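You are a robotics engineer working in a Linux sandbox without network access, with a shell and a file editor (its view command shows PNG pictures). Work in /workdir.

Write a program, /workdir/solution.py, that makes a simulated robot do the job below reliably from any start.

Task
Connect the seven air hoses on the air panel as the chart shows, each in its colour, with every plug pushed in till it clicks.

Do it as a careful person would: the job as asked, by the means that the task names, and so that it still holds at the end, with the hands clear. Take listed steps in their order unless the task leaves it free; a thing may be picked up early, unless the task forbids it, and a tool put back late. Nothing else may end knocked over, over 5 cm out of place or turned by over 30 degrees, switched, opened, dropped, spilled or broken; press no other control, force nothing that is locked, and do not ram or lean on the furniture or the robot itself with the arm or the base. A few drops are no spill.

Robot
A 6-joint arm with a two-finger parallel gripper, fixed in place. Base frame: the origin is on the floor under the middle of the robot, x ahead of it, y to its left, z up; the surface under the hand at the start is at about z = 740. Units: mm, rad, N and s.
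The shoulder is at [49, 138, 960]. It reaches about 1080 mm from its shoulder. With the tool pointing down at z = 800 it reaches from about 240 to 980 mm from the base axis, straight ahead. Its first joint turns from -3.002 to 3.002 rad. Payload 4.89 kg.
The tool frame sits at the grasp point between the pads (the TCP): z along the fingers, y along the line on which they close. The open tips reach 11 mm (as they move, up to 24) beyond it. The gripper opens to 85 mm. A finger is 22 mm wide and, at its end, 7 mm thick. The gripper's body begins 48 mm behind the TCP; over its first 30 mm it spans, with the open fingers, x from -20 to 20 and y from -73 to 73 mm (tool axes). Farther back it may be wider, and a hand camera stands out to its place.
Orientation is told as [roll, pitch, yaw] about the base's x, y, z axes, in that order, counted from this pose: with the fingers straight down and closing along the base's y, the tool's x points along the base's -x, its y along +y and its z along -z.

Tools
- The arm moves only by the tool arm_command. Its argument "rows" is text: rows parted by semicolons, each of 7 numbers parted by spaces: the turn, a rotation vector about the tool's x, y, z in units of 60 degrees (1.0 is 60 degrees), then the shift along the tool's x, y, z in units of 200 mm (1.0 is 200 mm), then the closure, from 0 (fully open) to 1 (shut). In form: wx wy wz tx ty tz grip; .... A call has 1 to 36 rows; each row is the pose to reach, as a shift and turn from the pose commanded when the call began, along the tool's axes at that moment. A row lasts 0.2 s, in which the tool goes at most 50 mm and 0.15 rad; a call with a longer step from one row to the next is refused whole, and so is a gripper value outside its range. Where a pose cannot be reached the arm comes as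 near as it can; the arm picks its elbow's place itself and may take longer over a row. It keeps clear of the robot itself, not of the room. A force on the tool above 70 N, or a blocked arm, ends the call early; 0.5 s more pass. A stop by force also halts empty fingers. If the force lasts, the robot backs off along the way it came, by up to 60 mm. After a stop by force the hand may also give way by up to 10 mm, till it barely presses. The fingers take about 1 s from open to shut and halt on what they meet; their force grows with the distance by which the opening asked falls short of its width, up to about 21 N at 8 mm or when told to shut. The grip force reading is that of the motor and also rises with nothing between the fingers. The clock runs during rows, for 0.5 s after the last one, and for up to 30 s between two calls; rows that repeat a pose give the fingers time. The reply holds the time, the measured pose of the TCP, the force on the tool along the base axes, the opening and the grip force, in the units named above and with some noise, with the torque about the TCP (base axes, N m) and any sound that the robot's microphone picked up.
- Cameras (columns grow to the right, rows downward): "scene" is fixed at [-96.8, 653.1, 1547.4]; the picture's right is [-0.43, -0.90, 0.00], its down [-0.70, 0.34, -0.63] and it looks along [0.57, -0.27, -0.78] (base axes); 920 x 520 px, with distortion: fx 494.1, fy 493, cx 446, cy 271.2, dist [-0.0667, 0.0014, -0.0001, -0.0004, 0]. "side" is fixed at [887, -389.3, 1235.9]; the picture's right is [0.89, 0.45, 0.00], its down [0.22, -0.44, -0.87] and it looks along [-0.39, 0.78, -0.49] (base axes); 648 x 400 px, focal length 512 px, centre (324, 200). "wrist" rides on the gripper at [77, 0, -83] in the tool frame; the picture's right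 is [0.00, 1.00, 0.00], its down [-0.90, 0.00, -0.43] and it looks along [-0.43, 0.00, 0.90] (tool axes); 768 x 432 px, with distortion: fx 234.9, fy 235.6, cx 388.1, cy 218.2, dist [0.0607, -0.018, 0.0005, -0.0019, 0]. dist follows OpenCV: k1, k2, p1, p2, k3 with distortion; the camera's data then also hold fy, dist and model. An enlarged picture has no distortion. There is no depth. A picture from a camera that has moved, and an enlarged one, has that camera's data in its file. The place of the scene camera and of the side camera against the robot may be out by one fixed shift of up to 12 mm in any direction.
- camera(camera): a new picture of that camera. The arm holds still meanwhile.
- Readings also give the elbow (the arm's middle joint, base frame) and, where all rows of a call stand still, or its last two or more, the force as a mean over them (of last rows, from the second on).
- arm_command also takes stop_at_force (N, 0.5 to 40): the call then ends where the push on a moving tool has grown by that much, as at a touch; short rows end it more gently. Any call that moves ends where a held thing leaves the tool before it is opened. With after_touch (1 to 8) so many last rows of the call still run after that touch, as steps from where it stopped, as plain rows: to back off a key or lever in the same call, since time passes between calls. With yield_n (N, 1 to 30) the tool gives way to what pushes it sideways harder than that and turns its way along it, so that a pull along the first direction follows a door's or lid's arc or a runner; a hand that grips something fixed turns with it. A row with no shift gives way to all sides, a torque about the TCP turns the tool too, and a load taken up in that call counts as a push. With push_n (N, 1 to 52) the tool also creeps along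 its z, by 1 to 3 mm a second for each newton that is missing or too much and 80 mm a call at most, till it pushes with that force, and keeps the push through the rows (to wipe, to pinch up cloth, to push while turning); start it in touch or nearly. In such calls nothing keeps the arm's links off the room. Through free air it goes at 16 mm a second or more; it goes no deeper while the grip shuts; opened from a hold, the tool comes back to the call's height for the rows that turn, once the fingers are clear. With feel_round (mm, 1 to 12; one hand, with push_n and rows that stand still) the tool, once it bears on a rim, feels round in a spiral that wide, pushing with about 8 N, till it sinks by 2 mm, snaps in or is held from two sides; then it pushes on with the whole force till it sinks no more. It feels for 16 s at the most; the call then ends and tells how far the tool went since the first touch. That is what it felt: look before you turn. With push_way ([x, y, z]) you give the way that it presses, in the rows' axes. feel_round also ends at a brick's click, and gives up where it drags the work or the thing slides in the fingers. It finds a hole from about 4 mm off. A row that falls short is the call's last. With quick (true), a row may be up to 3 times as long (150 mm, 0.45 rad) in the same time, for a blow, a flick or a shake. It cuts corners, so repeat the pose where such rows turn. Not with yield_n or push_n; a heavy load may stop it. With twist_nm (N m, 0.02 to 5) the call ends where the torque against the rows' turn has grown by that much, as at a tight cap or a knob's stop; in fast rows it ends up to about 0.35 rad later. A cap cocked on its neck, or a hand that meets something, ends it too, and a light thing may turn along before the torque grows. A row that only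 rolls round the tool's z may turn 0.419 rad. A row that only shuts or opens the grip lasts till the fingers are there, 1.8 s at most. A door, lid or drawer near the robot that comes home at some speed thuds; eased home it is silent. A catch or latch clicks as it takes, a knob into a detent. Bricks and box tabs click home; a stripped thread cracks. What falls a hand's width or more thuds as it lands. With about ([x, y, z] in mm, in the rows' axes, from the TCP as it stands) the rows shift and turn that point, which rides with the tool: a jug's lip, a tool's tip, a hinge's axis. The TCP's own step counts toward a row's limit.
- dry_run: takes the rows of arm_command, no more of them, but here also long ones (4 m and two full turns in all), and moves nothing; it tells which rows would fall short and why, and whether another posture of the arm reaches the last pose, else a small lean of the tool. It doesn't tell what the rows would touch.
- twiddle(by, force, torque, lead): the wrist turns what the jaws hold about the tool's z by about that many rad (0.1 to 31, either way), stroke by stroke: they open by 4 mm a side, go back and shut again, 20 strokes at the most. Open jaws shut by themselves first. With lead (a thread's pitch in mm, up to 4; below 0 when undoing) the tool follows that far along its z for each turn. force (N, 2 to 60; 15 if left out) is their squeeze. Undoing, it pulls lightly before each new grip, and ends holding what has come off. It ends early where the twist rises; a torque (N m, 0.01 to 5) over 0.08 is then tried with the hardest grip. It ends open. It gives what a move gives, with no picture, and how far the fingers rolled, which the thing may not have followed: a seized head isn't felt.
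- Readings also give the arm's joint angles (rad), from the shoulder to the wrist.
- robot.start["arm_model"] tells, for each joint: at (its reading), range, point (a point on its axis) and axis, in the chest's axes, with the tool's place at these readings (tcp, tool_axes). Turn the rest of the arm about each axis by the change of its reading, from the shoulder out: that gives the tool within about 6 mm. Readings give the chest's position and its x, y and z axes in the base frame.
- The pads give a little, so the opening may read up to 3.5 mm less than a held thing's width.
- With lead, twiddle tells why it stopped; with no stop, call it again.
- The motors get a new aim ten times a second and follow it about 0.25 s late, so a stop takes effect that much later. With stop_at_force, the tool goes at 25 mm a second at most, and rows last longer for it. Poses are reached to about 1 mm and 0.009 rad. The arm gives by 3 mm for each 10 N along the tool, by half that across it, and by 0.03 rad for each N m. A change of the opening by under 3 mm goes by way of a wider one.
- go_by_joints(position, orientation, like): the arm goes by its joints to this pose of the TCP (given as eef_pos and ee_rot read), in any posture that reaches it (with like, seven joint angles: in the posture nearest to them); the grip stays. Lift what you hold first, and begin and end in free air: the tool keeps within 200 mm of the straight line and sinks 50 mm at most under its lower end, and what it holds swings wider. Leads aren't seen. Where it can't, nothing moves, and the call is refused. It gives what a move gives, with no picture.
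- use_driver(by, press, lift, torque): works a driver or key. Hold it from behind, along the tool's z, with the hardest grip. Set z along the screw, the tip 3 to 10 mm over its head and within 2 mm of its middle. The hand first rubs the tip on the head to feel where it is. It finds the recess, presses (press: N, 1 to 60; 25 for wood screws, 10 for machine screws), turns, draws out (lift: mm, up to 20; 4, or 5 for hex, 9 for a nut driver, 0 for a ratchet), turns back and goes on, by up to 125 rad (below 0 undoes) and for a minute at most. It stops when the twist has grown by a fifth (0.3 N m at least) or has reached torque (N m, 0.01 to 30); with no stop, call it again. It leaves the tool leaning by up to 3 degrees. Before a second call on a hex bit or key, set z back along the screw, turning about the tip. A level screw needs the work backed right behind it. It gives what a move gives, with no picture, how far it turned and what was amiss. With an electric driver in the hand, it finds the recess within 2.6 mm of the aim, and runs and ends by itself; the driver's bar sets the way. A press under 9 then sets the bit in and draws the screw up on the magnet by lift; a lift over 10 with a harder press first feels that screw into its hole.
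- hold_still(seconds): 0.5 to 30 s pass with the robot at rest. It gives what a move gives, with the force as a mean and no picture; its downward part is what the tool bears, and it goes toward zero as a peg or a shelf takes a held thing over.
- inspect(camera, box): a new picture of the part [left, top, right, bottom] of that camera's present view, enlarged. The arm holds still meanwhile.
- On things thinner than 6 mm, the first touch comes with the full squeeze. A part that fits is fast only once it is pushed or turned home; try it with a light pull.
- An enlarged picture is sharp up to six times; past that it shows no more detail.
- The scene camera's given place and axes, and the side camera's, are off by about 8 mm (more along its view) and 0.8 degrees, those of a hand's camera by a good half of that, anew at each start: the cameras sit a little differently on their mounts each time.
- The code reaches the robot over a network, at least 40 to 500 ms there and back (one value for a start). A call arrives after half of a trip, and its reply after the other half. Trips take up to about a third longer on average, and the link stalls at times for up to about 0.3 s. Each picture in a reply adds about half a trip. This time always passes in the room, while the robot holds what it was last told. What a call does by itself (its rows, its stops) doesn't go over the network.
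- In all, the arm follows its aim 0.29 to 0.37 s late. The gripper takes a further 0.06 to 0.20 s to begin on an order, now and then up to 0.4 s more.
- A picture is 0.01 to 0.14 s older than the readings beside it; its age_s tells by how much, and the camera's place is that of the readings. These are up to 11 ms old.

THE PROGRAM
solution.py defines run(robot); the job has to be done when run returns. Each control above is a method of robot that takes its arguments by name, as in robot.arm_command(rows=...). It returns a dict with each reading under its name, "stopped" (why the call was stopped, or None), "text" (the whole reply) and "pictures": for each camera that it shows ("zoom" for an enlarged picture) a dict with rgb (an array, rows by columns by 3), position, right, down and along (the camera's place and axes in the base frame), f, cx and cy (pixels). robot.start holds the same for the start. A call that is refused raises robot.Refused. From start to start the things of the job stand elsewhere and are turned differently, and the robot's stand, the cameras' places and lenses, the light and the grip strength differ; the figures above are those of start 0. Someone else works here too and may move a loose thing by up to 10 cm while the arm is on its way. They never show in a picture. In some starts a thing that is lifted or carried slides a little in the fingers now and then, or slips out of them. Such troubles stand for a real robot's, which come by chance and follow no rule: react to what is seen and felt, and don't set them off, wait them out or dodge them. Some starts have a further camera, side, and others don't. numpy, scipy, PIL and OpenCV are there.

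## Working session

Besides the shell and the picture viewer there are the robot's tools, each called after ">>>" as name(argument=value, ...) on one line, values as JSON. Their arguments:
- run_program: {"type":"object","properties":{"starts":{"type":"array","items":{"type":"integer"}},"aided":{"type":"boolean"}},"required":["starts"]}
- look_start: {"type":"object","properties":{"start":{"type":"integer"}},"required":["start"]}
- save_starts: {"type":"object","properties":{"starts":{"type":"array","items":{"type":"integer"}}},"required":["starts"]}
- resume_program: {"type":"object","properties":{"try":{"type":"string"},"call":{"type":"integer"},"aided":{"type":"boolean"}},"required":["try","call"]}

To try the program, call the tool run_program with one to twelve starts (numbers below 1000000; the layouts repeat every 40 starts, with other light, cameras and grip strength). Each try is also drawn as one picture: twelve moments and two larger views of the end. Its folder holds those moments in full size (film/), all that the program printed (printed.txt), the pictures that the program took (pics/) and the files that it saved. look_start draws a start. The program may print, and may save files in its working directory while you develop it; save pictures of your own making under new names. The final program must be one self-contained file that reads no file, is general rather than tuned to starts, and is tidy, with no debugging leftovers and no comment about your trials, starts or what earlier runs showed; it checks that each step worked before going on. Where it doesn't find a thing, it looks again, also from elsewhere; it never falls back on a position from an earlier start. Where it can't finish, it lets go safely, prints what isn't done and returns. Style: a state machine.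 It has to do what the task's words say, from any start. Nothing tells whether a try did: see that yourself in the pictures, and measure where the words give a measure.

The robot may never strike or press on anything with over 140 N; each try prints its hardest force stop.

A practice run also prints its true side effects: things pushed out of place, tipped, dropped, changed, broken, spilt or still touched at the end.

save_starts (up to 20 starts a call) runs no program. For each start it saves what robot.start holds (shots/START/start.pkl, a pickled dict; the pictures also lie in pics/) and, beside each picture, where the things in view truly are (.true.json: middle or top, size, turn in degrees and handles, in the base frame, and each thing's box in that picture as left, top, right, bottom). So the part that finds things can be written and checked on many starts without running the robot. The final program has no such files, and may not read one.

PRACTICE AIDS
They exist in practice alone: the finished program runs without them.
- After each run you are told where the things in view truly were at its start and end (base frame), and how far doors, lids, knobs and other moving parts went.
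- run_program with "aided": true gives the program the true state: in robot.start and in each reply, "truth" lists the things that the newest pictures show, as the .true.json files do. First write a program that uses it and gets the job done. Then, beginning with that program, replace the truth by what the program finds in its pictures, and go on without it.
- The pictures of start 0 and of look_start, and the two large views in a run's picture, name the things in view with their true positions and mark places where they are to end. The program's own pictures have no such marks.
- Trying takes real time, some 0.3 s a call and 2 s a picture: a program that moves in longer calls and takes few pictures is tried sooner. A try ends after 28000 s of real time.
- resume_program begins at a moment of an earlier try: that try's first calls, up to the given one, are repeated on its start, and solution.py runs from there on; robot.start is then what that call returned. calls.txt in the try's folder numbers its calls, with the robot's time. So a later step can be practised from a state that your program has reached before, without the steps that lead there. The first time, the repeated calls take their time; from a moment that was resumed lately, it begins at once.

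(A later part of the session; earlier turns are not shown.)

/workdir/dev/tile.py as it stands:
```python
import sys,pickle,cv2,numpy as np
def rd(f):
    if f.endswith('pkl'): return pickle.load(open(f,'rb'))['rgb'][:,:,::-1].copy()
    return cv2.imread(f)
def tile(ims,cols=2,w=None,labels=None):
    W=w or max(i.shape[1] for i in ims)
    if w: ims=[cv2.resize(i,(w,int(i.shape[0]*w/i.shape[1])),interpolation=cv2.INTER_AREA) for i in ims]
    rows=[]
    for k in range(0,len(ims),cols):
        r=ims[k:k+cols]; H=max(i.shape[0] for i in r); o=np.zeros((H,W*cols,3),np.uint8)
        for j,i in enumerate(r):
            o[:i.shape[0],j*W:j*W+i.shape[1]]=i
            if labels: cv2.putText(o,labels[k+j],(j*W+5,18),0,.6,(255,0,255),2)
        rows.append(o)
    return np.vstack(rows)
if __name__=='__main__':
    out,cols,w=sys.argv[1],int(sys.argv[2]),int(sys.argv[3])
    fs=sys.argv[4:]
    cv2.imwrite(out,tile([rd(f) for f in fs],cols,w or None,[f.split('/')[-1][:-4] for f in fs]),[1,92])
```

View /workdir/view/a.jpg

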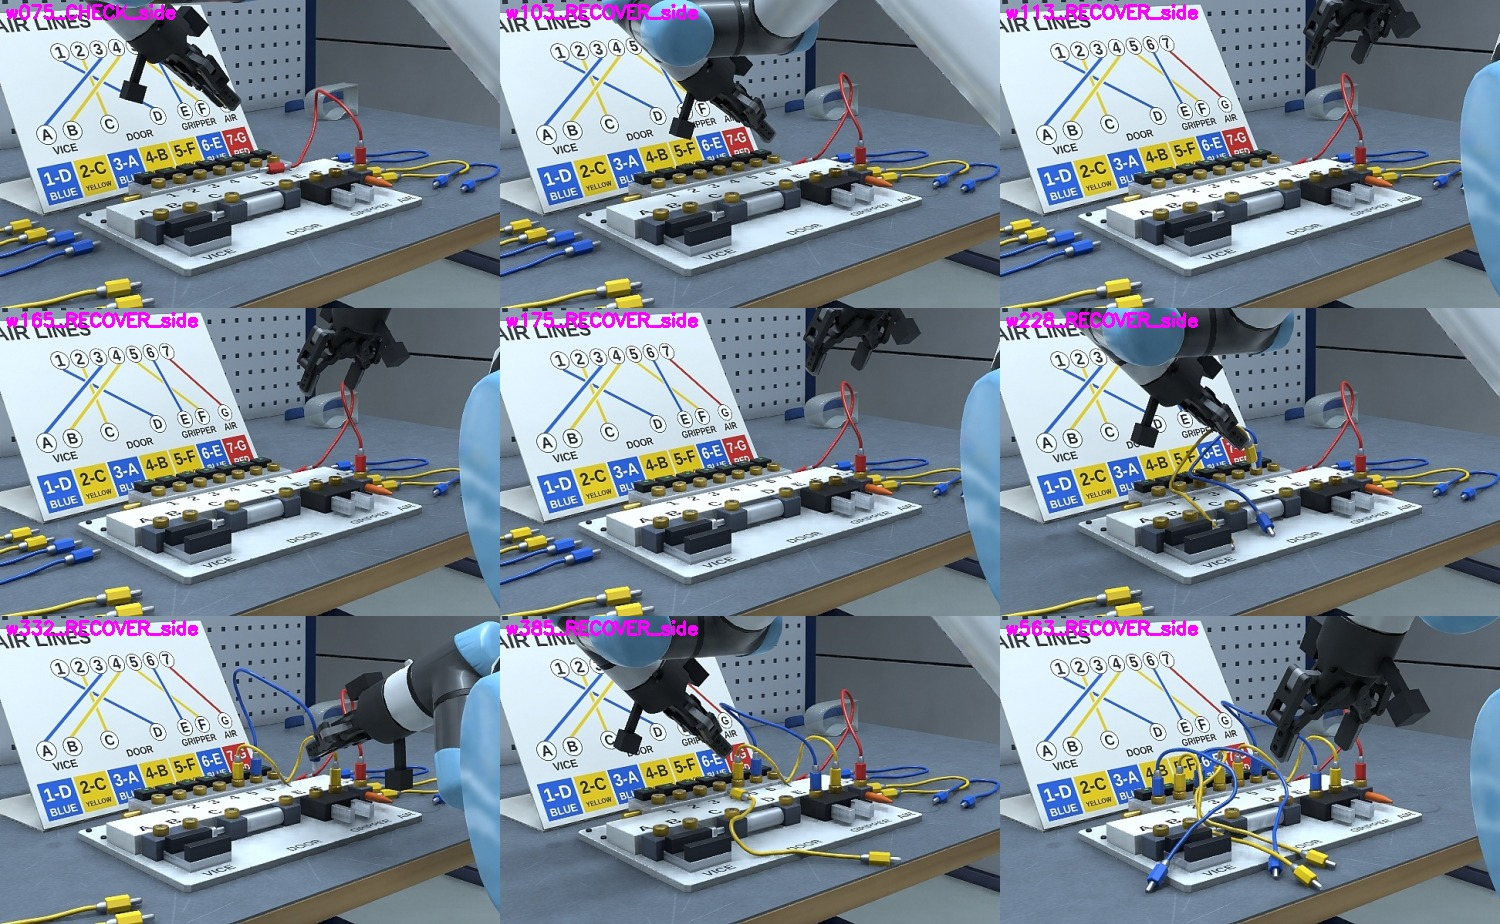

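```bash
cd /workdir && awk '/^\[498\]/{p=1} /^\[830\]/{p=0} p' runs/023_start68/log.txt | grep -v "check\|RECOVER\|press\|SEARCH\|MEASURE\|SIGHT \|located\|   bite" | sed 's/t=[0-9]* real=[0-9]* //; s/np.float64//; s/held \[.*\]//' | cut -c1-100 | head -64; ls runs/023_start68/w*side.jpg | sed 's/.*\///; s/_side.jpg//' | tr '\n' ' '
```

```text
[498] NEXT_HOSE 2C 
SIGHT: the plug is not where it was expected
[514] GRASP 1D (47.1 -259.2 7.6) yaw -106 pitch 7 m0.94
   grasp gap 32 bite 8.5 crowding 0.00 overhang 0.0 cost 4.4 True
[521] CARRY 1D  slant 49 gap 15.9
CARRY: the fingers have lost their hold
[534] GRASP 1D (99.6 -281.0 8.2) yaw -85 pitch 15 m0.89
   grasp gap 32 bite 10.0 crowding 0.00 overhang 0.0 cost 0.0 True
[541] CARRY 1D  slant 45 gap 16.0
CARRY: the fingers have lost their hold
SIGHT: the plug is not where it was expected
SIGHT: the plug is not where it was expected
SIGHT: the plug is not where it was expected
[590] NEXT_HOSE 1D 
[594] GRASP 3A (-37.1 -223.6 7.8) yaw -112 pitch 9 m0.93
   grasp gap 24 bite 7.5 crowding 0.00 overhang 0.0 cost 3.0 True
[601] CARRY 3A  slant 61 gap 16.3
[603] INSERT 3A  slant 61 gap 16.3
INSERT: staged jam
[606] MOVE_HOSE 3A  slant 61 gap 16.3
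[617] GRASP 3A (7.5 -223.6 8.1) yaw -94 pitch 12 m0.87
   grasp gap 32 bite 10.0 crowding 0.00 overhang 0.0 cost 0.0 True
[624] CARRY 3A  slant 61 gap 16.1
[626] INSERT 3A  slant 61 gap 16.1
[633] RELEASE 3A  slant 61 gap 16.1
   POPPED A True
[638] NEXT_HOSE 3A 
[638] CHECK 3A 
The blue plug has come out of socket A
   free [-168. -106.   45.]
[649] NEXT_HOSE 3A 
[655] GRASP 1D (-72.2 -145.2 18.8) yaw -139 pitch 16 m0.93
   grasp gap 24 bite 6.5 crowding 0.02 overhang 0.0 cost 15.2 True
[662] CARRY 1D  slant 45 gap 15.4
[665] INSERT 1D  slant 45 gap 14.0
INSERT: the plug didn't find the socket
[761] MOVE_HOSE 1D  slant 45 gap 14.0
[773] GRASP 1D (-296.7 -132.6 6.7) yaw -16 pitch 0 m0.91
   grasp gap 32 bite 6.0 crowding 0.00 overhang 0.0 cost 1.6 True
[780] CARRY 1D  slant 45 gap 16.1
[784] INSERT 1D  slant 45 gap 16.1
[792] RELEASE 1D  slant 45 gap 16.1
[795] NOTE_END 1D 
NOTE_END: the plug is not where it was expected
   free [-177. -240.    0.]
[800] NEXT_HOSE 1D 
[800] CHECK 1D 
The blue plug has come out of socket 3
   free [-177. -240.    0.]
[810] NEXT_HOSE 1D 
[816] GRASP 3A (-215.7 -91.6 7.1) yaw -77 pitch -1 m0.88
   grasp gap 18 bite 6.5 crowding 0.00 overhang 38.0 cost 1.4 False
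[822] MOVE_HOSE 3A  slant 90 gap 3.6
[833] GRASP 3A (-303.7 -149.7 8.6) yaw -48 pitch -12 m1.00
   grasp gap 32 bite 7.0 crowding 0.00 overhang 0.0 cost 6.7 True
[840] CARRY 3A  slant 45 gap 15.9
[844] INSERT 3A  slant 45 gap 15.9
INSERT: the plug didn't find the socket
[893] MOVE_HOSE 3A  slant 45 gap 15.9
[904] GRASP 3A (-293.4 -129.7 7.0) yaw -34 pitch -1 m0.96
   grasp gap 32 bite 6.0 crowding 0.00 overhang 0.0 cost 7.1 True
[911] CARRY 3A  slant 45 gap 16.0
[915] INSERT 3A  slant 45 gap 15.5
INSERT: the plug didn't find the socket
w033_RECOVER w1024_CHECK w1039_RECOVER w1045_RECOVER w1051_RECOVER w1061_RECOVER w1080_RECOVER w118_CHECK w174_RECOVER w179_CHECK w303_RECOVER w375_RECOVER w506_RECOVER w522_RECOVER w542_RECOVER w552_RECOVER w558_RECOVER w564_RECOVER w576_RECOVER w588_RECOVER w603_RECOVER w638_CHECK w758_RECOVER w798_RECOVER w800_CHECK w890_RECOVER w987_RECOVER 
```

```bash
cd /workdir && python3 dev/tile.py view/a.jpg 3 500 $(ls runs/023_start68/w*side.jpg | sed -n '3p;4p;7p;8p;11p;13p;14p;15p;16p')
```

```text
(no output)
```

View /workdir/view/a.jpg

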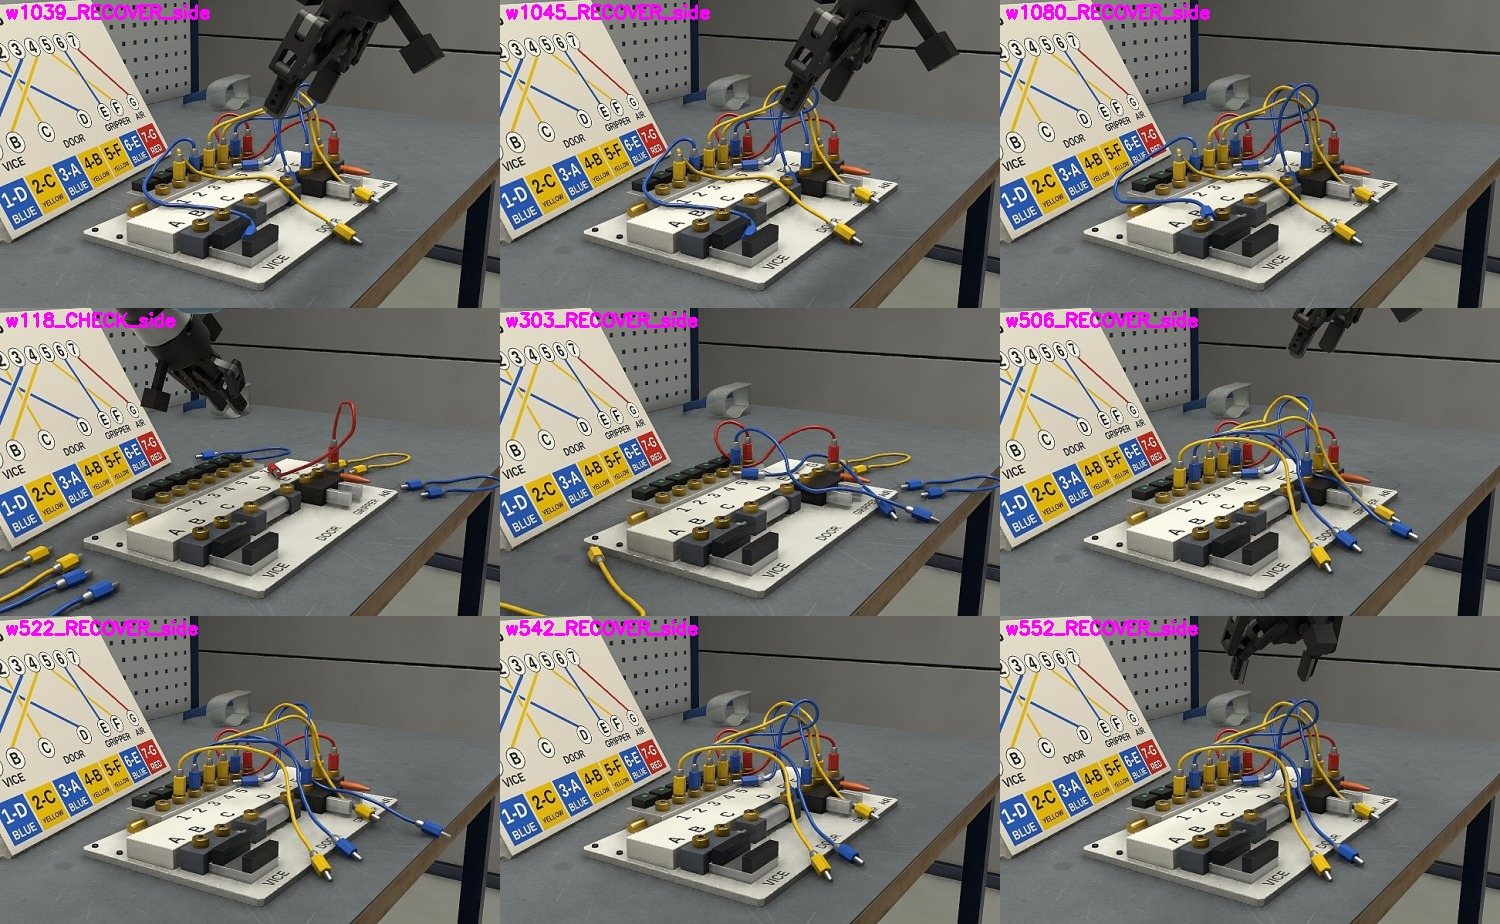

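```bash
cd /workdir && (awk '/^\[111\]/{p=1} /^\[236\]/{p=0} p' runs/023_start43/log.txt;  awk '/^\[368\]/{p=1} /^\[576\]/{p=0} p' runs/023_start43/log.txt) | grep -v "check\|RECOVER\|press\|SEARCH \|MEASURE\|SIGHT \|located\|RELEASE\|   bite" | sed 's/t=[0-9]* real=[0-9]* //; s/np.float64//; s/held \[.*\]//; s/crowding/c/; s/overhang/o/' | cut -c1-90 | head -70; ls runs/023_start43/w*side.jpg | sed 's/.*\///; s/_side.jpg//' | tr '\n' ' '
```

```text
[111] NEXT_HOSE 7G 
[115] GRASP 7G (94.1 -30.9 41.4) yaw -142 pitch 2 m0.93
   grasp gap 32 bite 6.0 c 0.00 o 0.0 cost 3.1 False
[122] MOVE_HOSE 7G  slant 120 gap 16.0
[133] GRASP 7G (26.8 -161.4 16.2) yaw -129 pitch -0 m0.96
   grasp gap 32 bite 6.0 c 0.00 o 0.0 cost 1.6 False
[140] MOVE_HOSE 7G  slant 90 gap 16.0
[151] GRASP 7G (-5.0 -174.7 16.7) yaw -135 pitch 1 m1.00
   grasp gap 18 bite 10.0 c 0.00 o 38.0 cost 0.0 False
[157] MOVE_HOSE 7G  slant 90 gap 3.2
[168] GRASP 7G (40.7 -235.2 6.5) yaw -116 pitch -1 m0.95
GRASP: the plug does not lie as it seemed to
SIGHT: the plug is not where it was expected
SEARCH: no loose red plug was found
[203] GRASP 7G (53.2 -128.3 17.0) yaw -96 pitch -2 m0.98
GRASP: the hand can't get at the plug
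[213] GRASP 7G (56.9 -122.4 16.8) yaw -109 pitch 3 m0.75
   grasp gap 18 bite 10.0 c 0.01 o 62.0 cost 3.3 False
[219] MOVE_HOSE 7G  slant 70 gap 2.9
   free [ 282. -232.    7.]
[225] NEXT_HOSE 7G 
[225] CHECK 7G 
The red plug has come out of socket G
[368] NEXT_HOSE 5F 
[373] GRASP 5F (24.6 -215.2 10.0) yaw -123 pitch 17 m0.89
   grasp gap 32 bite 4.0 c 0.00 o 0.0 cost 7.2 True
[380] CARRY 5F  slant 61 gap 15.0
CARRY: the fingers have lost their hold
[394] GRASP 5F (142.2 -213.8 12.7) yaw -80 pitch 25 m0.75
   grasp gap 18 bite 5.0 c 0.00 o 38.0 cost 6.6 False
[400] MOVE_HOSE 5F  slant 110 gap 3.3
[411] GRASP 5F (37.3 -224.7 8.7) yaw -111 pitch 13 m0.91
   grasp gap 32 bite 7.5 c 0.00 o 0.0 cost 5.0 True
[418] CARRY 5F  slant 55 gap 16.1
[420] INSERT 5F  slant 55 gap 16.1
[430] NEXT_HOSE 5F 
[435] GRASP 6E (128.2 -216.2 10.0) yaw -101 pitch 18 m0.89
   grasp gap 32 bite 4.0 c 0.00 o 0.0 cost 4.5 True
[442] CARRY 6E  slant 61 gap 16.3
[444] INSERT 6E  slant 61 gap 16.3
INSERT: the fingers have lost their hold
[460] GRASP 6E (105.6 -68.4 46.7) yaw -118 pitch 24 m0.93
   grasp gap 32 bite 10.0 c 0.00 o 0.0 cost 19.7 True
GRASP: the fingers missed the plug
[478] GRASP 6E (91.6 -70.1 45.0) yaw -129 pitch 19 m0.73
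   grasp gap 32 bite 9.0 c 0.00 o 0.0 cost 18.6 True
[485] CARRY 6E  slant 40 gap 15.0
[487] INSERT 6E  slant 40 gap 14.2
INSERT: the plug didn't find the socket
[543] MOVE_HOSE 6E  slant 40 gap 13.9
[554] GRASP 6E (33.2 -192.7 17.9) yaw -131 pitch 4 m0.98
   grasp gap 32 bite 4.0 c 0.00 o 0.0 cost 11.1 True
[561] CARRY 6E  slant 61 gap 16.0
[563] INSERT 6E  slant 61 gap 15.6
   POPPED E True
w033_RECOVER w1000_CHECK w1007_FINISH w100_CHECK w170_RECOVER w179_RECOVER w191_RECOVER w203_RECOVER w225_CHECK w306_RECOVER w382_RECOVER w448_RECOVER w467_RECOVER w540_RECOVER w576_CHECK w750_RECOVER w785_RECOVER w857_RECOVER w876_RECOVER w946_RECOVER w967_RECOVER 
```

```bash
cd /workdir; ls; wc -l src/*.py; cat src/g_job.py
```

```text
dev
pics
runs
shots
solution.py
src
start0
view
  192 src/a_geom.py
  108 src/b_panel.py
  210 src/c_arm.py
  313 src/d_plugs.py
   91 src/e_room.py
  312 src/f_plan.py
  505 src/g_job.py
 1731 total


# ------------------------------------------------------------------ the job

# Where a loose hose is laid out, along u, to be taken up anew.
LAY_BYS = [(-290, -130), (-290, -50), (-250, -220), (-100, -245)]
SAFE_SPOTS = [(-300, -60), (-310, -120), (300, -70), (310, -120)]
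# Parts of the bench to search: u, v and radius.
ZONES = [(-320, -50, 240), (300, -70, 230), (0, -150, 220), (-330, 170, 200), (330, 130, 200),
         (-540, -80, 220), (500, -100, 200)]
# Views that calibrate the hand camera: target (u, v), distance, bearing and zenith in degrees.
CALIBRATION_VIEWS = [((0, -70), 330, -90, 15), ((0, -70), 300, -90, 45), ((-30, -60), 260, -170, 40),
                     ((-70, -60), 190, -130, 18), ((70, -60), 190, -70, 25), ((30, -60), 260, -30, 35)]
# Where to try a plug that meets a socket's rim: toward the hand and to its side.
POKES = [(0, 0), (2, 0), (-2, 0), (1, 1.7), (-1, -1.7), (-1, 1.7), (1, -1.7), (4, 0), (-4, 0), (6, 0), (-6, 0)]
# A grasp is crowded where more than this share of the fingertips would come down on other things.
CROWDED = 0.12
# Views of the seated plugs: bearing and zenith in degrees.
CHECK_VIEWS = [(-90, 48), (-125, 45), (-55, 45), (-90, 62)]
TRIES_PER_PLUG, TRIES_IN_ALL, ROUNDS = 8, 90, 3


class State(Enum):
    FIND_PANEL = auto()
    CALIBRATE = auto()
    READ_CHART = auto()
    NEXT_HOSE = auto()
    SEARCH = auto()
    SIGHT = auto()
    MEASURE = auto()
    GRASP = auto()
    MOVE_HOSE = auto()
    CARRY = auto()
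    INSERT = auto()
    RELEASE = auto()
    NOTE_END = auto()
    CHECK = auto()
    RECOVER = auto()
    LET_GO = auto()
    FINISH = auto()
    DONE = auto()


class Setback(Exception):
    """A step didn't work."""


class Job:
    """The state machine. Each state is the method of its name and returns the next state."""

    def __init__(self, robot):
        self.arm = Arm(robot)
        self.room = self.planner = None
        self.waiting = []
        self.link = self.expected = self.seen = self.hold = self.side = None
        self.bad_places = []
        self.failed = None
        self.setbacks = self.all_setbacks = self.rounds = 0

    def run(self, state=State.FIND_PANEL):
        while state is not State.DONE:
            state = self.step(state)

    def step(self, state):
        try:
            return getattr(self, state.name.lower())()
        except (Setback, self.arm.robot.Refused, ValueError) as trouble:
            print(f"{state.name}: {trouble}")
            self.setbacks, self.all_setbacks, self.failed = self.setbacks + 1, self.all_setbacks + 1, state
            if state is State.FINISH:
                return State.DONE
            return State.FINISH if self.all_setbacks > TRIES_IN_ALL + 5 else State.RECOVER

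    # ---- helpers

    @property
    def tether(self):
        """The socket that the hose in work is plugged into at one end only, or None."""
        seated = self.room.seated(self.link)
        return seated[0] if len(seated) == 1 else None

    @property
    def target(self):
        return self.link.letter if self.link.number in self.room.plugged else self.link.number

    @property
    def bearing(self):
        """Where to look from: from the front, and from elsewhere after each setback."""
        return np.radians(-90 + (0, 0, 35, -35, 65, -65)[self.setbacks % 6])

    def on_panel(self, u, v):
        """The point of the panel or the bench at (u, v)."""
        point = self.room.panel.apply([u, v, 0])
        return np.r_[point[:2], self.room.surface(point)[0]]

    def go(self, *poses, **options):
        arrived = self.arm.move(*poses, **options)
        if self.hold and not self.hold.felt_in(self.arm.gap):
            raise Setback("the fingers have lost their hold")
        if not arrived:
            raise Setback("the arm was stopped on its way")

    def travel(self, goal, gap=None, dangling=False, speed=220.0, rest=1):
        widest = max(self.arm.gap, gap or 0)
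        route = self.planner.route(goal, widest, self.hold, dangling)
        if route is None:
            raise Setback("there is no clear way")
        self.go(*route, gap=gap, speed=speed, rest=rest)

    def view_from(self, target, distance, zenith, bearing=-np.pi / 2):
        """Brings the hand camera to see the target. False if the arm can't get there."""
        for pose in itertools.islice(self.planner.viewpoints(target, distance, zenith, bearing), 3):
            route = self.planner.route(pose, self.arm.gap)
            if route is not None and self.arm.move(*route, rest=1):
                if self.arm.gap < FULL_GAP - 5:
                    self.arm.grip(FULL_GAP)
                return True
        return False

    def picture_of(self, middle, radius):
        return self.arm.picture([middle + heading(a) * radius for a in np.arange(8) * np.pi / 4], 10)

    def shunned(self, place):
        """How often the hand has failed to take a plug here."""
        return sum(np.linalg.norm(place - bad) < 35 for bad in self.bad_places)

    def plug_grasp(self, seen):
        """A grasp of the plug that suits the socket, else one that at least lets it be moved, or None."""
        plugging = self.planner.grasp(seen.plug, seen.views, self.planner.plugging_slants(self.target))
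        if plugging:
            plugging.plugs_in = True
            if plugging.crowding < CROWDED:
                return plugging
        moving = self.planner.grasp(seen.plug, seen.views, MOVING_SLANTS)
        return moving if moving and (not plugging or moving.crowding < CROWDED / 2) else plugging

    def best_grasp(self, seen):
        """Takes the plug by its hose where it is hard to get at, and after every other failure to take it."""
        grasp = self.plug_grasp(seen)
        if grasp is None or grasp.crowding > CROWDED or grasp.bite < 3.5 or self.shunned(seen.plug.p) % 2:
            by_hose = self.planner.hose_grasp(seen, self.link.colour)
            if by_hose and (grasp is None or by_hose.crowding < max(grasp.crowding, CROWDED)):
                return by_hose
        return grasp

    def candidates(self, view):
        """The loose plugs in the picture that can belong to the hose in work."""
        found = loose_plugs(view, self.link.colour, self.room)
        for other in self.room.half_joined():
            if other is not self.link and other.colour == self.link.colour:
                reach = np.linalg.norm(self.link.free - other.free) / 2 if self.tether else 80
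                found = [seen for seen in found if np.linalg.norm(seen.plug.p - other.free) > reach]
        if self.tether:
            return [seen for seen in found
                    if not seen.paired and self.planner.hose_needed(self.tether, seen.plug) < HOSE_LENGTH + 15]
        return found

    def drawback(self, seen):
        """What speaks against going for this plug. One that lies in the way, at the panel, comes first."""
        grasp, place = self.plug_grasp(seen), seen.plug.p
        cost = (grasp.cost + 20 * (not grasp.plugs_in) if grasp else 80) + 12 * self.shunned(place)
        if self.tether:
            return cost / 4 + np.linalg.norm(place - self.expected) / 10
        return cost - 80 * (abs(self.room.panel.local(place)[0]) < 205)

    # ---- states

    def find_panel(self):
        score, panel = max((find_panel(view) for view in self.arm.first_views.values()), key=lambda f: f[0])
        self.room = Room(panel)
        self.planner = Planner(self.arm, self.room)
        self.view_from(panel.apply([0, -20, 40]), 450, 0.3)
        view = self.arm.picture()
        score, self.room.panel = refind_panel(view, panel, 70, 6)
        bar = self.room.panel.apply(grid(np.arange(-180, 180, 5), np.arange(-58, -42, 3), 35))
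        white = np.median(view.sample(view.rgb, bar).reshape(-1, 3), axis=0) + 1
        self.arm.gains = view.gains = (white.mean() / white).astype(np.float32)
        view.cache.clear()
        self.room.chart = find_chart(view, self.room.panel)
        return State.CALIBRATE

    def calibrate(self):
        """Measures the sockets from several sides; that places both the panel and the hand camera."""
        room, sightings, errors = self.room, [], []
        for (u, v), distance, bearing, zenith in CALIBRATION_VIEWS:
            if not self.view_from(room.panel.apply([u, v, 42]), distance, np.radians(zenith), np.radians(bearing)):
                continue
            view = self.arm.picture([room.socket(name) for name in SOCKETS], 25)
            if not sightings:
                room.panel = refind_panel(view, room.panel, 20, 3)[1]
            pixels = {name: measure_socket(view, room.socket(name), 9) for name in SOCKETS}
            sightings += [(view, name, pixel) for name, pixel in pixels.items() if pixel is not None]
            if len(sightings) >= 5:
                room.panel, self.arm.mount, errors = fit_panel(sightings, room.panel, self.arm.mount)
        if len(errors) < 25 or np.median(errors) > 0.6:
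            raise Setback("the sockets were not measured well enough")
        return State.READ_CHART

    def read_chart(self):
        room = self.room
        for distance, zenith, bearing in ((430, 45, -90), (380, 55, -110), (380, 35, -70), (520, 40, -90)):
            middle = chart_face(room.chart).apply([0, 120, 0]) if room.chart else room.panel.apply([50, 200, 110])
            if not self.view_from(middle, distance, np.radians(zenith), np.radians(bearing)):
                continue
            view = self.arm.picture(middle, 210)
            chart = find_chart(view, room.panel)
            room.chart = chart or room.chart
            links = chart and read_links(view, chart)
            if links:
                room.links, self.waiting = links, work_order(links, room.plugged)
                return State.NEXT_HOSE
        raise Setback("the chart could not be read")

    def next_hose(self):
        if self.all_setbacks > TRIES_IN_ALL:
            return State.FINISH
        if self.arm.popped or not self.waiting:
            return State.CHECK
        self.link, self.setbacks = self.waiting.pop(0), 0
        self.room.rebuild()
        self.expected = self.link.free if self.tether else None
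        return State.SIGHT if self.tether else State.SEARCH

    def search(self):
        """Looks over the bench part by part, from where the hose was last known to be, for a plug to take."""
        if self.setbacks >= TRIES_PER_PLUG or self.arm.popped:
            return State.NEXT_HOSE
        zones = [zone for zone in ZONES
                 if not self.tether or np.hypot(*(zone[:2] - SOCKETS[self.tether][:2])) < zone[2] + 260]
        if self.expected is not None:
            zones.sort(key=lambda zone: np.linalg.norm(self.on_panel(*zone[:2]) - self.expected))
        options = []
        for zone in zones:
            middle = self.on_panel(*zone[:2])
            if not self.view_from(middle, 390, 0.3 + 0.15 * (self.setbacks % 3), self.bearing):
                continue
            for seen in self.candidates(self.picture_of(middle, zone[2])):
                options.append((self.drawback(seen) + np.linalg.norm(seen.plug.p - middle) / 20, *seen.plug.p))
            if options and min(options)[0] < 45:
                break
        if not options:
            raise Setback(f"no loose {self.link.colour} plug was found")
        self.expected = np.array(min(options)[1:])
        return State.SIGHT

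    def sight(self):
        """A close look at where the plug should be."""
        if self.setbacks >= TRIES_PER_PLUG:
            return State.NEXT_HOSE
        found = self.view_from(self.expected, 250, np.radians(42), self.bearing) and self.candidates(
            self.picture_of(self.expected, 110))
        if not found:
            raise Setback("the plug is not where it was expected")
        self.seen = min(found, key=lambda seen: np.linalg.norm(seen.plug.p - self.expected))
        self.expected = self.link.free = self.seen.plug.p
        return State.MEASURE

    def measure(self):
        """A second look, from another side, that places the plug and its hose in space."""
        first, panel = self.seen, self.room.panel
        middle = on_axis(first.plug, [-30])[0]
        before = first.views[0].pose.p - middle
        inward = 1.0 if np.cross(before, self.arm.kinematics.base - middle)[2] > 0 else -1.0
        for aside, zenith in ((1.2 * inward, 0.7), (-1.2 * inward, 0.7), (0.0, 0.1)):
            if not self.view_from(middle, 210, zenith, azimuth(before) + aside - panel.yaw):
                continue
            view = self.picture_of(middle, 75)
            if angle_between(before, view.pose.p - middle) > 0.3 and (
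                    seen := locate_plug(first, view, self.link.colour, self.room)):
                self.seen, self.expected = seen, seen.plug.p
                return State.GRASP
        self.bad_places.append(first.plug.p)
        raise Setback("the plug could not be seen from a second side")

    def grasp(self):
        arm, seen = self.arm, self.seen
        self.room.rebuild(in_work=self.link)
        grasp = self.best_grasp(seen)
        self.bad_places.append(seen.plug.p)
        if grasp is None:
            raise Setback("the hand can't get at the plug")
        self.travel(grasp.stand_off(), gap=grasp.gap)
        if not grasp.overhang:
            seen = confirm_plug(seen, arm.picture(seen.plug.p, 55), self.link.colour, self.room)
            grasp = seen and self.plug_grasp(seen)
            if grasp is None:
                raise Setback("the plug does not lie as it seemed to")
            if turn_between(grasp.pose, arm.aim) > 0.35:
                self.travel(grasp.stand_off(), gap=grasp.gap)
        print(f"   grasp gap {grasp.gap} bite {grasp.bite} crowding {grasp.crowding:.2f} overhang {grasp.overhang} cost {grasp.cost:.1f}", grasp.plugs_in)  # DEV
        self.go(grasp.stand_off(25), gap=grasp.gap, speed=100)
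        bite = grasp.bite - arm.home_in(grasp.pose) * np.linalg.norm(np.cross(grasp.pose.R[:, 2], grasp.plug.R[:, 2]))
        print(f"   bite {bite:.1f}", arm.force)  # DEV
        if bite < 0:
            raise Setback("the hand met something on its way to the plug")
        arm.grip(0)
        held = arm.pose.seeing(grasp.plug)
        hold = Hold(Pose(held.p * [1, 0, 1], axes_from(held.R[:, 2] * [1, 0, 1], -UP)), self.tether, grasp.overhang)
        if not hold.felt_in(arm.gap):
            raise Setback("the fingers missed the plug")
        self.hold = hold
        self.side = self.planner.lean(hold, self.target)[1] if grasp.plugs_in and bite > 2.8 else None
        if self.side is None:
            return State.MOVE_HOSE
        self.bad_places.pop()
        return State.CARRY

    def lift(self):
        poses = self.planner.lifting(self.hold)
        if poses is None:
            raise Setback("there is no room to lift the hose")
        self.go(*poses, speed=130)

    def lay_out(self, path):
        self.travel(path[0], dangling=True, speed=150, rest=6)
        self.go(*path[1:], speed=100)

    def move_hose(self):
        """Lays the plug down where the hand can take it anew, the way a socket needs."""
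        arm, hold = self.arm, self.hold
        place, path = self.free_spot()
        if hold.tether:
            self.go(arm.aim.shifted(UP * (30 + hold.overhang / 2)), speed=60)
            self.travel(path[0], speed=120)
            self.go(path[1], speed=60)
        else:
            self.lift()
            self.lay_out(path)
        arm.move(path[-1].shifted(-UP * 24), speed=25, stop_at_force=8)
        self.open_hand(18 if hold.overhang else 30)
        self.expected = self.link.free = place
        self.setbacks += 1
        return State.SIGHT

    def free_spot(self):
        """A place to lay the held plug down, and the poses that lead to 24 mm above it."""
        hold, room, panel, options = self.hold, self.room, self.room.panel, []
        spots = [SOCKETS[hold.tether][:2] + heading(a)[:2] * radius for a in np.radians(range(-50, -171, -10))
                 for radius in (165, 200, 235)] if hold.tether else LAY_BYS
        for k, spot in enumerate(spots):
            place = self.on_panel(*spot) + UP * BODY_RADIUS
            nose = unit(level(place - room.socket(hold.tether))) if hold.tether else panel.R[:, 0]
            lowest = hold.tool_pose(place - nose * hold.overhang, nose, UP)
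            rise = next((rise for rise in range(0, 9 + int(hold.overhang / 2), 2)
                         if self.planner.clearance(lowest.shifted(UP * rise), 30)[0] > 0), None)
            around = place + grid(range(-16, 27, 7), (-22, 0, 22), 0).reshape(-1, 3) @ turn(UP, azimuth(nose)).T
            if rise is None or spot[1] < BENCH_FRONT + 40 or room.surface(place)[0] > panel.p[2] + PLATE_TOP + 1:
                continue
            above = lowest.shifted(UP * (rise + 24))
            soft = min(self.planner.clearance(lowest, 30)[1], room.hoses.query(place)[0] - 20)
            cost = 3 * max(0.0, 30 - soft) + 80 * self.shunned(place) + rise + 3 * np.ptp(room.surface(around))
            if hold.tether:
                path = [above.shifted((0.2 * nose + 0.7 * UP) * hold.overhang), above]
                options.append((cost + np.linalg.norm(place - self.expected) / 10, k, place, path))
                continue
            for tilt in (0.0, 0.4, 0.7):
                path = self.planner.laying(hold, place - nose * 270 - UP * BODY_RADIUS, above, panel.R[:, 0] * tilt)
                if self.arm.kinematics.links(path[0], 25) is not None and np.isfinite(
                        self.planner.path_cost(path, self.arm.gap, hold)):
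                    options.append((cost + 5 * tilt + k, k, place, path))
                    break
        if not options:
            raise Setback("there is no place to lay the plug down")
        return min(options)[2:]

    def carry(self):
        above = self.hold.tool_pose(self.room.socket(self.target) + UP * (NOSE_TIP + 14), -UP, self.side)
        if self.tether:
            self.go(self.arm.aim.shifted(UP * 30), speed=60)
            self.travel(above.shifted(UP * 12), speed=120)
        else:
            self.lift()
            self.link.free = self.expected = self.planner.landing(self.link)
            tail_forward = unit(np.cross(UP, self.expected - self.room.socket(self.target)))
            paths = [self.planner.laying(self.hold, self.expected, above, tail_forward * tilt)
                     for tilt in np.radians([50, 43, 35, 25, 0])]
            self.lay_out(next((path for path in paths if self.planner.reaches(path)), paths[0]))
        return State.INSERT

    def insert(self):
        """Tries the plug at the socket's middle, then round it, till it goes in and clicks."""
        mouth, heights = self.room.socket(self.target), [13, 6, 2.5]
        for toward, aside in POKES:
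            spot = mouth + self.side * toward + np.cross(UP, self.side) * aside
            touch = self.hold.tool_pose(spot + UP * NOSE_TIP, -UP, self.side)
            sunk = self.press(touch, heights)
            if self.arm.clicked:
                return State.RELEASE
            self.go(touch.shifted(UP * max(4, 3 - sunk)), speed=40)
            if sunk > 15:
                break
            if toward == aside == 0 and 2 < abs(sunk) < 8:
                mouth = mouth - UP * (sunk - 1)
            heights = [5, 2.5]
        raise Setback("the plug didn't find the socket")

    def press(self, touch, heights):
        """Lowers the plug by way of the heights to `touch` and on, till it clicks or sticks.

        Returns how far past `touch` it got.
        """
        arm, tip = self.arm, on_axis(self.hold.plug, [NOSE_TIP])[0]
        heights, shift, arm.clicked = [*heights, -4], np.zeros(3), False
        while True:
            height = heights.pop(0)
            self.go(touch.shifted(shift + UP * height), speed=55 if height > 0 else 20, rest=2 * (height < 3))
            error = touch.apply(tip) - arm.pose.apply(tip)
            sunk, push = error[2], arm.force[2]
            print("   press", height, np.round(self.room.panel.local(arm.pose.apply(tip)) - SOCKETS[self.target], 1), arm.force, arm.clicked)  # DEV
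            if arm.clicked or push > (7 if sunk < 3 else 18) or sunk > 19 or height < -35:
                return sunk
            if height > 0 and push < 3:
                shift += error + UP * height
            if not heights:
                heights = [height - (4 if sunk > 2.2 and push < 12 else 2.5)]

    def open_hand(self, gap):
        """Lets go and backs off."""
        arm, self.hold = self.arm, None
        arm.grip(gap)
        if not arm.move(arm.aim.shifted(-arm.aim.R[:, 2] * RETREAT), speed=90):
            arm.move(arm.aim.shifted(UP * 40), speed=60)

    def release(self):
        self.room.plugged.add(self.target)
        self.room.rebuild()
        self.bad_places, self.setbacks = [], 0
        self.arm.move(self.arm.pose, speed=30)
        self.open_hand(24)
        return State.NOTE_END if self.tether and self.waiting[:1] != [self.link] else State.NEXT_HOSE

    def note_end(self):
        """Looks where the free plug has come to lie, to know it later among the others."""
        self.sight()
        return State.NEXT_HOSE

    def check(self):
        """Looks at the plugs that should be in, and takes up again whatever isn't done."""
        room, self.arm.popped = self.room, False
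        doubtful = {name: link for link in room.links for name in room.seated(link)}
        looks = 0
        for bearing, zenith in CHECK_VIEWS:
            if not doubtful:
                break
            middle = np.mean([room.socket(name) for name in doubtful], axis=0)
            if self.view_from(middle, 330, np.radians(zenith), np.radians(bearing)):
                view, looks = self.arm.picture([room.socket(name) + UP * BODY_HALF for name in doubtful], 30), looks + 1
                for name, link in list(doubtful.items()):
                    print("   check", name, round(seated_plug(view, link.colour, room.socket(name)), 2))  # DEV
                    if seated_plug(view, link.colour, room.socket(name)) > 0.6:
                        del doubtful[name]
        for name, link in doubtful.items() if looks else ():
            print(f"The {link.colour} plug has come out of socket {name}")
            room.plugged.remove(name)
            link.free = room.socket(name)
        room.rebuild()
        self.rounds += not self.waiting
        self.waiting = work_order(room.links, room.plugged)
        return State.NEXT_HOSE if self.waiting and self.rounds <= ROUNDS else State.FINISH

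    def recover(self):
        """Frees the hand, then tries again, or goes on to the next hose."""
        arm = self.arm
        if self.link is None:
            return State.FIND_PANEL if self.setbacks < 4 else State.FINISH
        if self.hold:
            arm.grip(0)
            if arm.gap > EMPTY_GAP and self.failed is not State.LET_GO:
                sound = self.hold.felt_in(arm.gap) and self.failed is not State.MOVE_HOSE
                return State.MOVE_HOSE if sound else State.LET_GO
            self.expected = self.on_panel(*self.room.panel.local(arm.pose.apply(self.hold.plug.p))[:2])
        if self.hold or self.failed is State.GRASP:
            self.open_hand(max(arm.gap, 24))
        return State.NEXT_HOSE if self.failed in (State.RELEASE, State.NOTE_END, State.CHECK) else State.SEARCH

    def let_go(self):
        """Lowers the plug onto the bench, well away from its edge if the arm can get there."""
        arm, hold = self.arm, self.hold
        plug = arm.aim.carrying(hold.plug)
        if not hold.tether and plug.p[2] > self.room.panel.p[2] + 100:
            for spot in sorted(SAFE_SPOTS, key=lambda spot: np.linalg.norm(self.on_panel(*spot) - plug.p)):
                above = hold.tool_pose(self.on_panel(*spot) + UP * 120, self.room.panel.R[:, 1], UP)
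                route = self.planner.route(above, arm.gap, hold)
                if route and arm.move(*route, speed=100):
                    break
        plug = arm.aim.carrying(hold.plug)
        drop = min(plug.p[2] - self.room.surface(plug.p)[0], self.planner.clearance(arm.aim, arm.gap)[0] + 10)
        arm.move(arm.aim.shifted(-UP * max(drop, 0)), speed=25, stop_at_force=6)
        self.open_hand(30)
        self.expected = plug.p
        return State.SEARCH

    def finish(self):
        for link in self.room.links:
            if len(self.room.seated(link)) < 2:
                print(f"Not done: {link.colour} hose {link.number}-{link.letter}")
        if not self.room.links:
            print("Not done: any hose; the panel or its chart could not be made out")
        elif not self.view_from(self.on_panel(0, -70), 420, 0.3):
            self.arm.move(self.arm.aim.shifted(UP * 80))
        return State.DONE


def run(robot):
    Job(robot).run()
```

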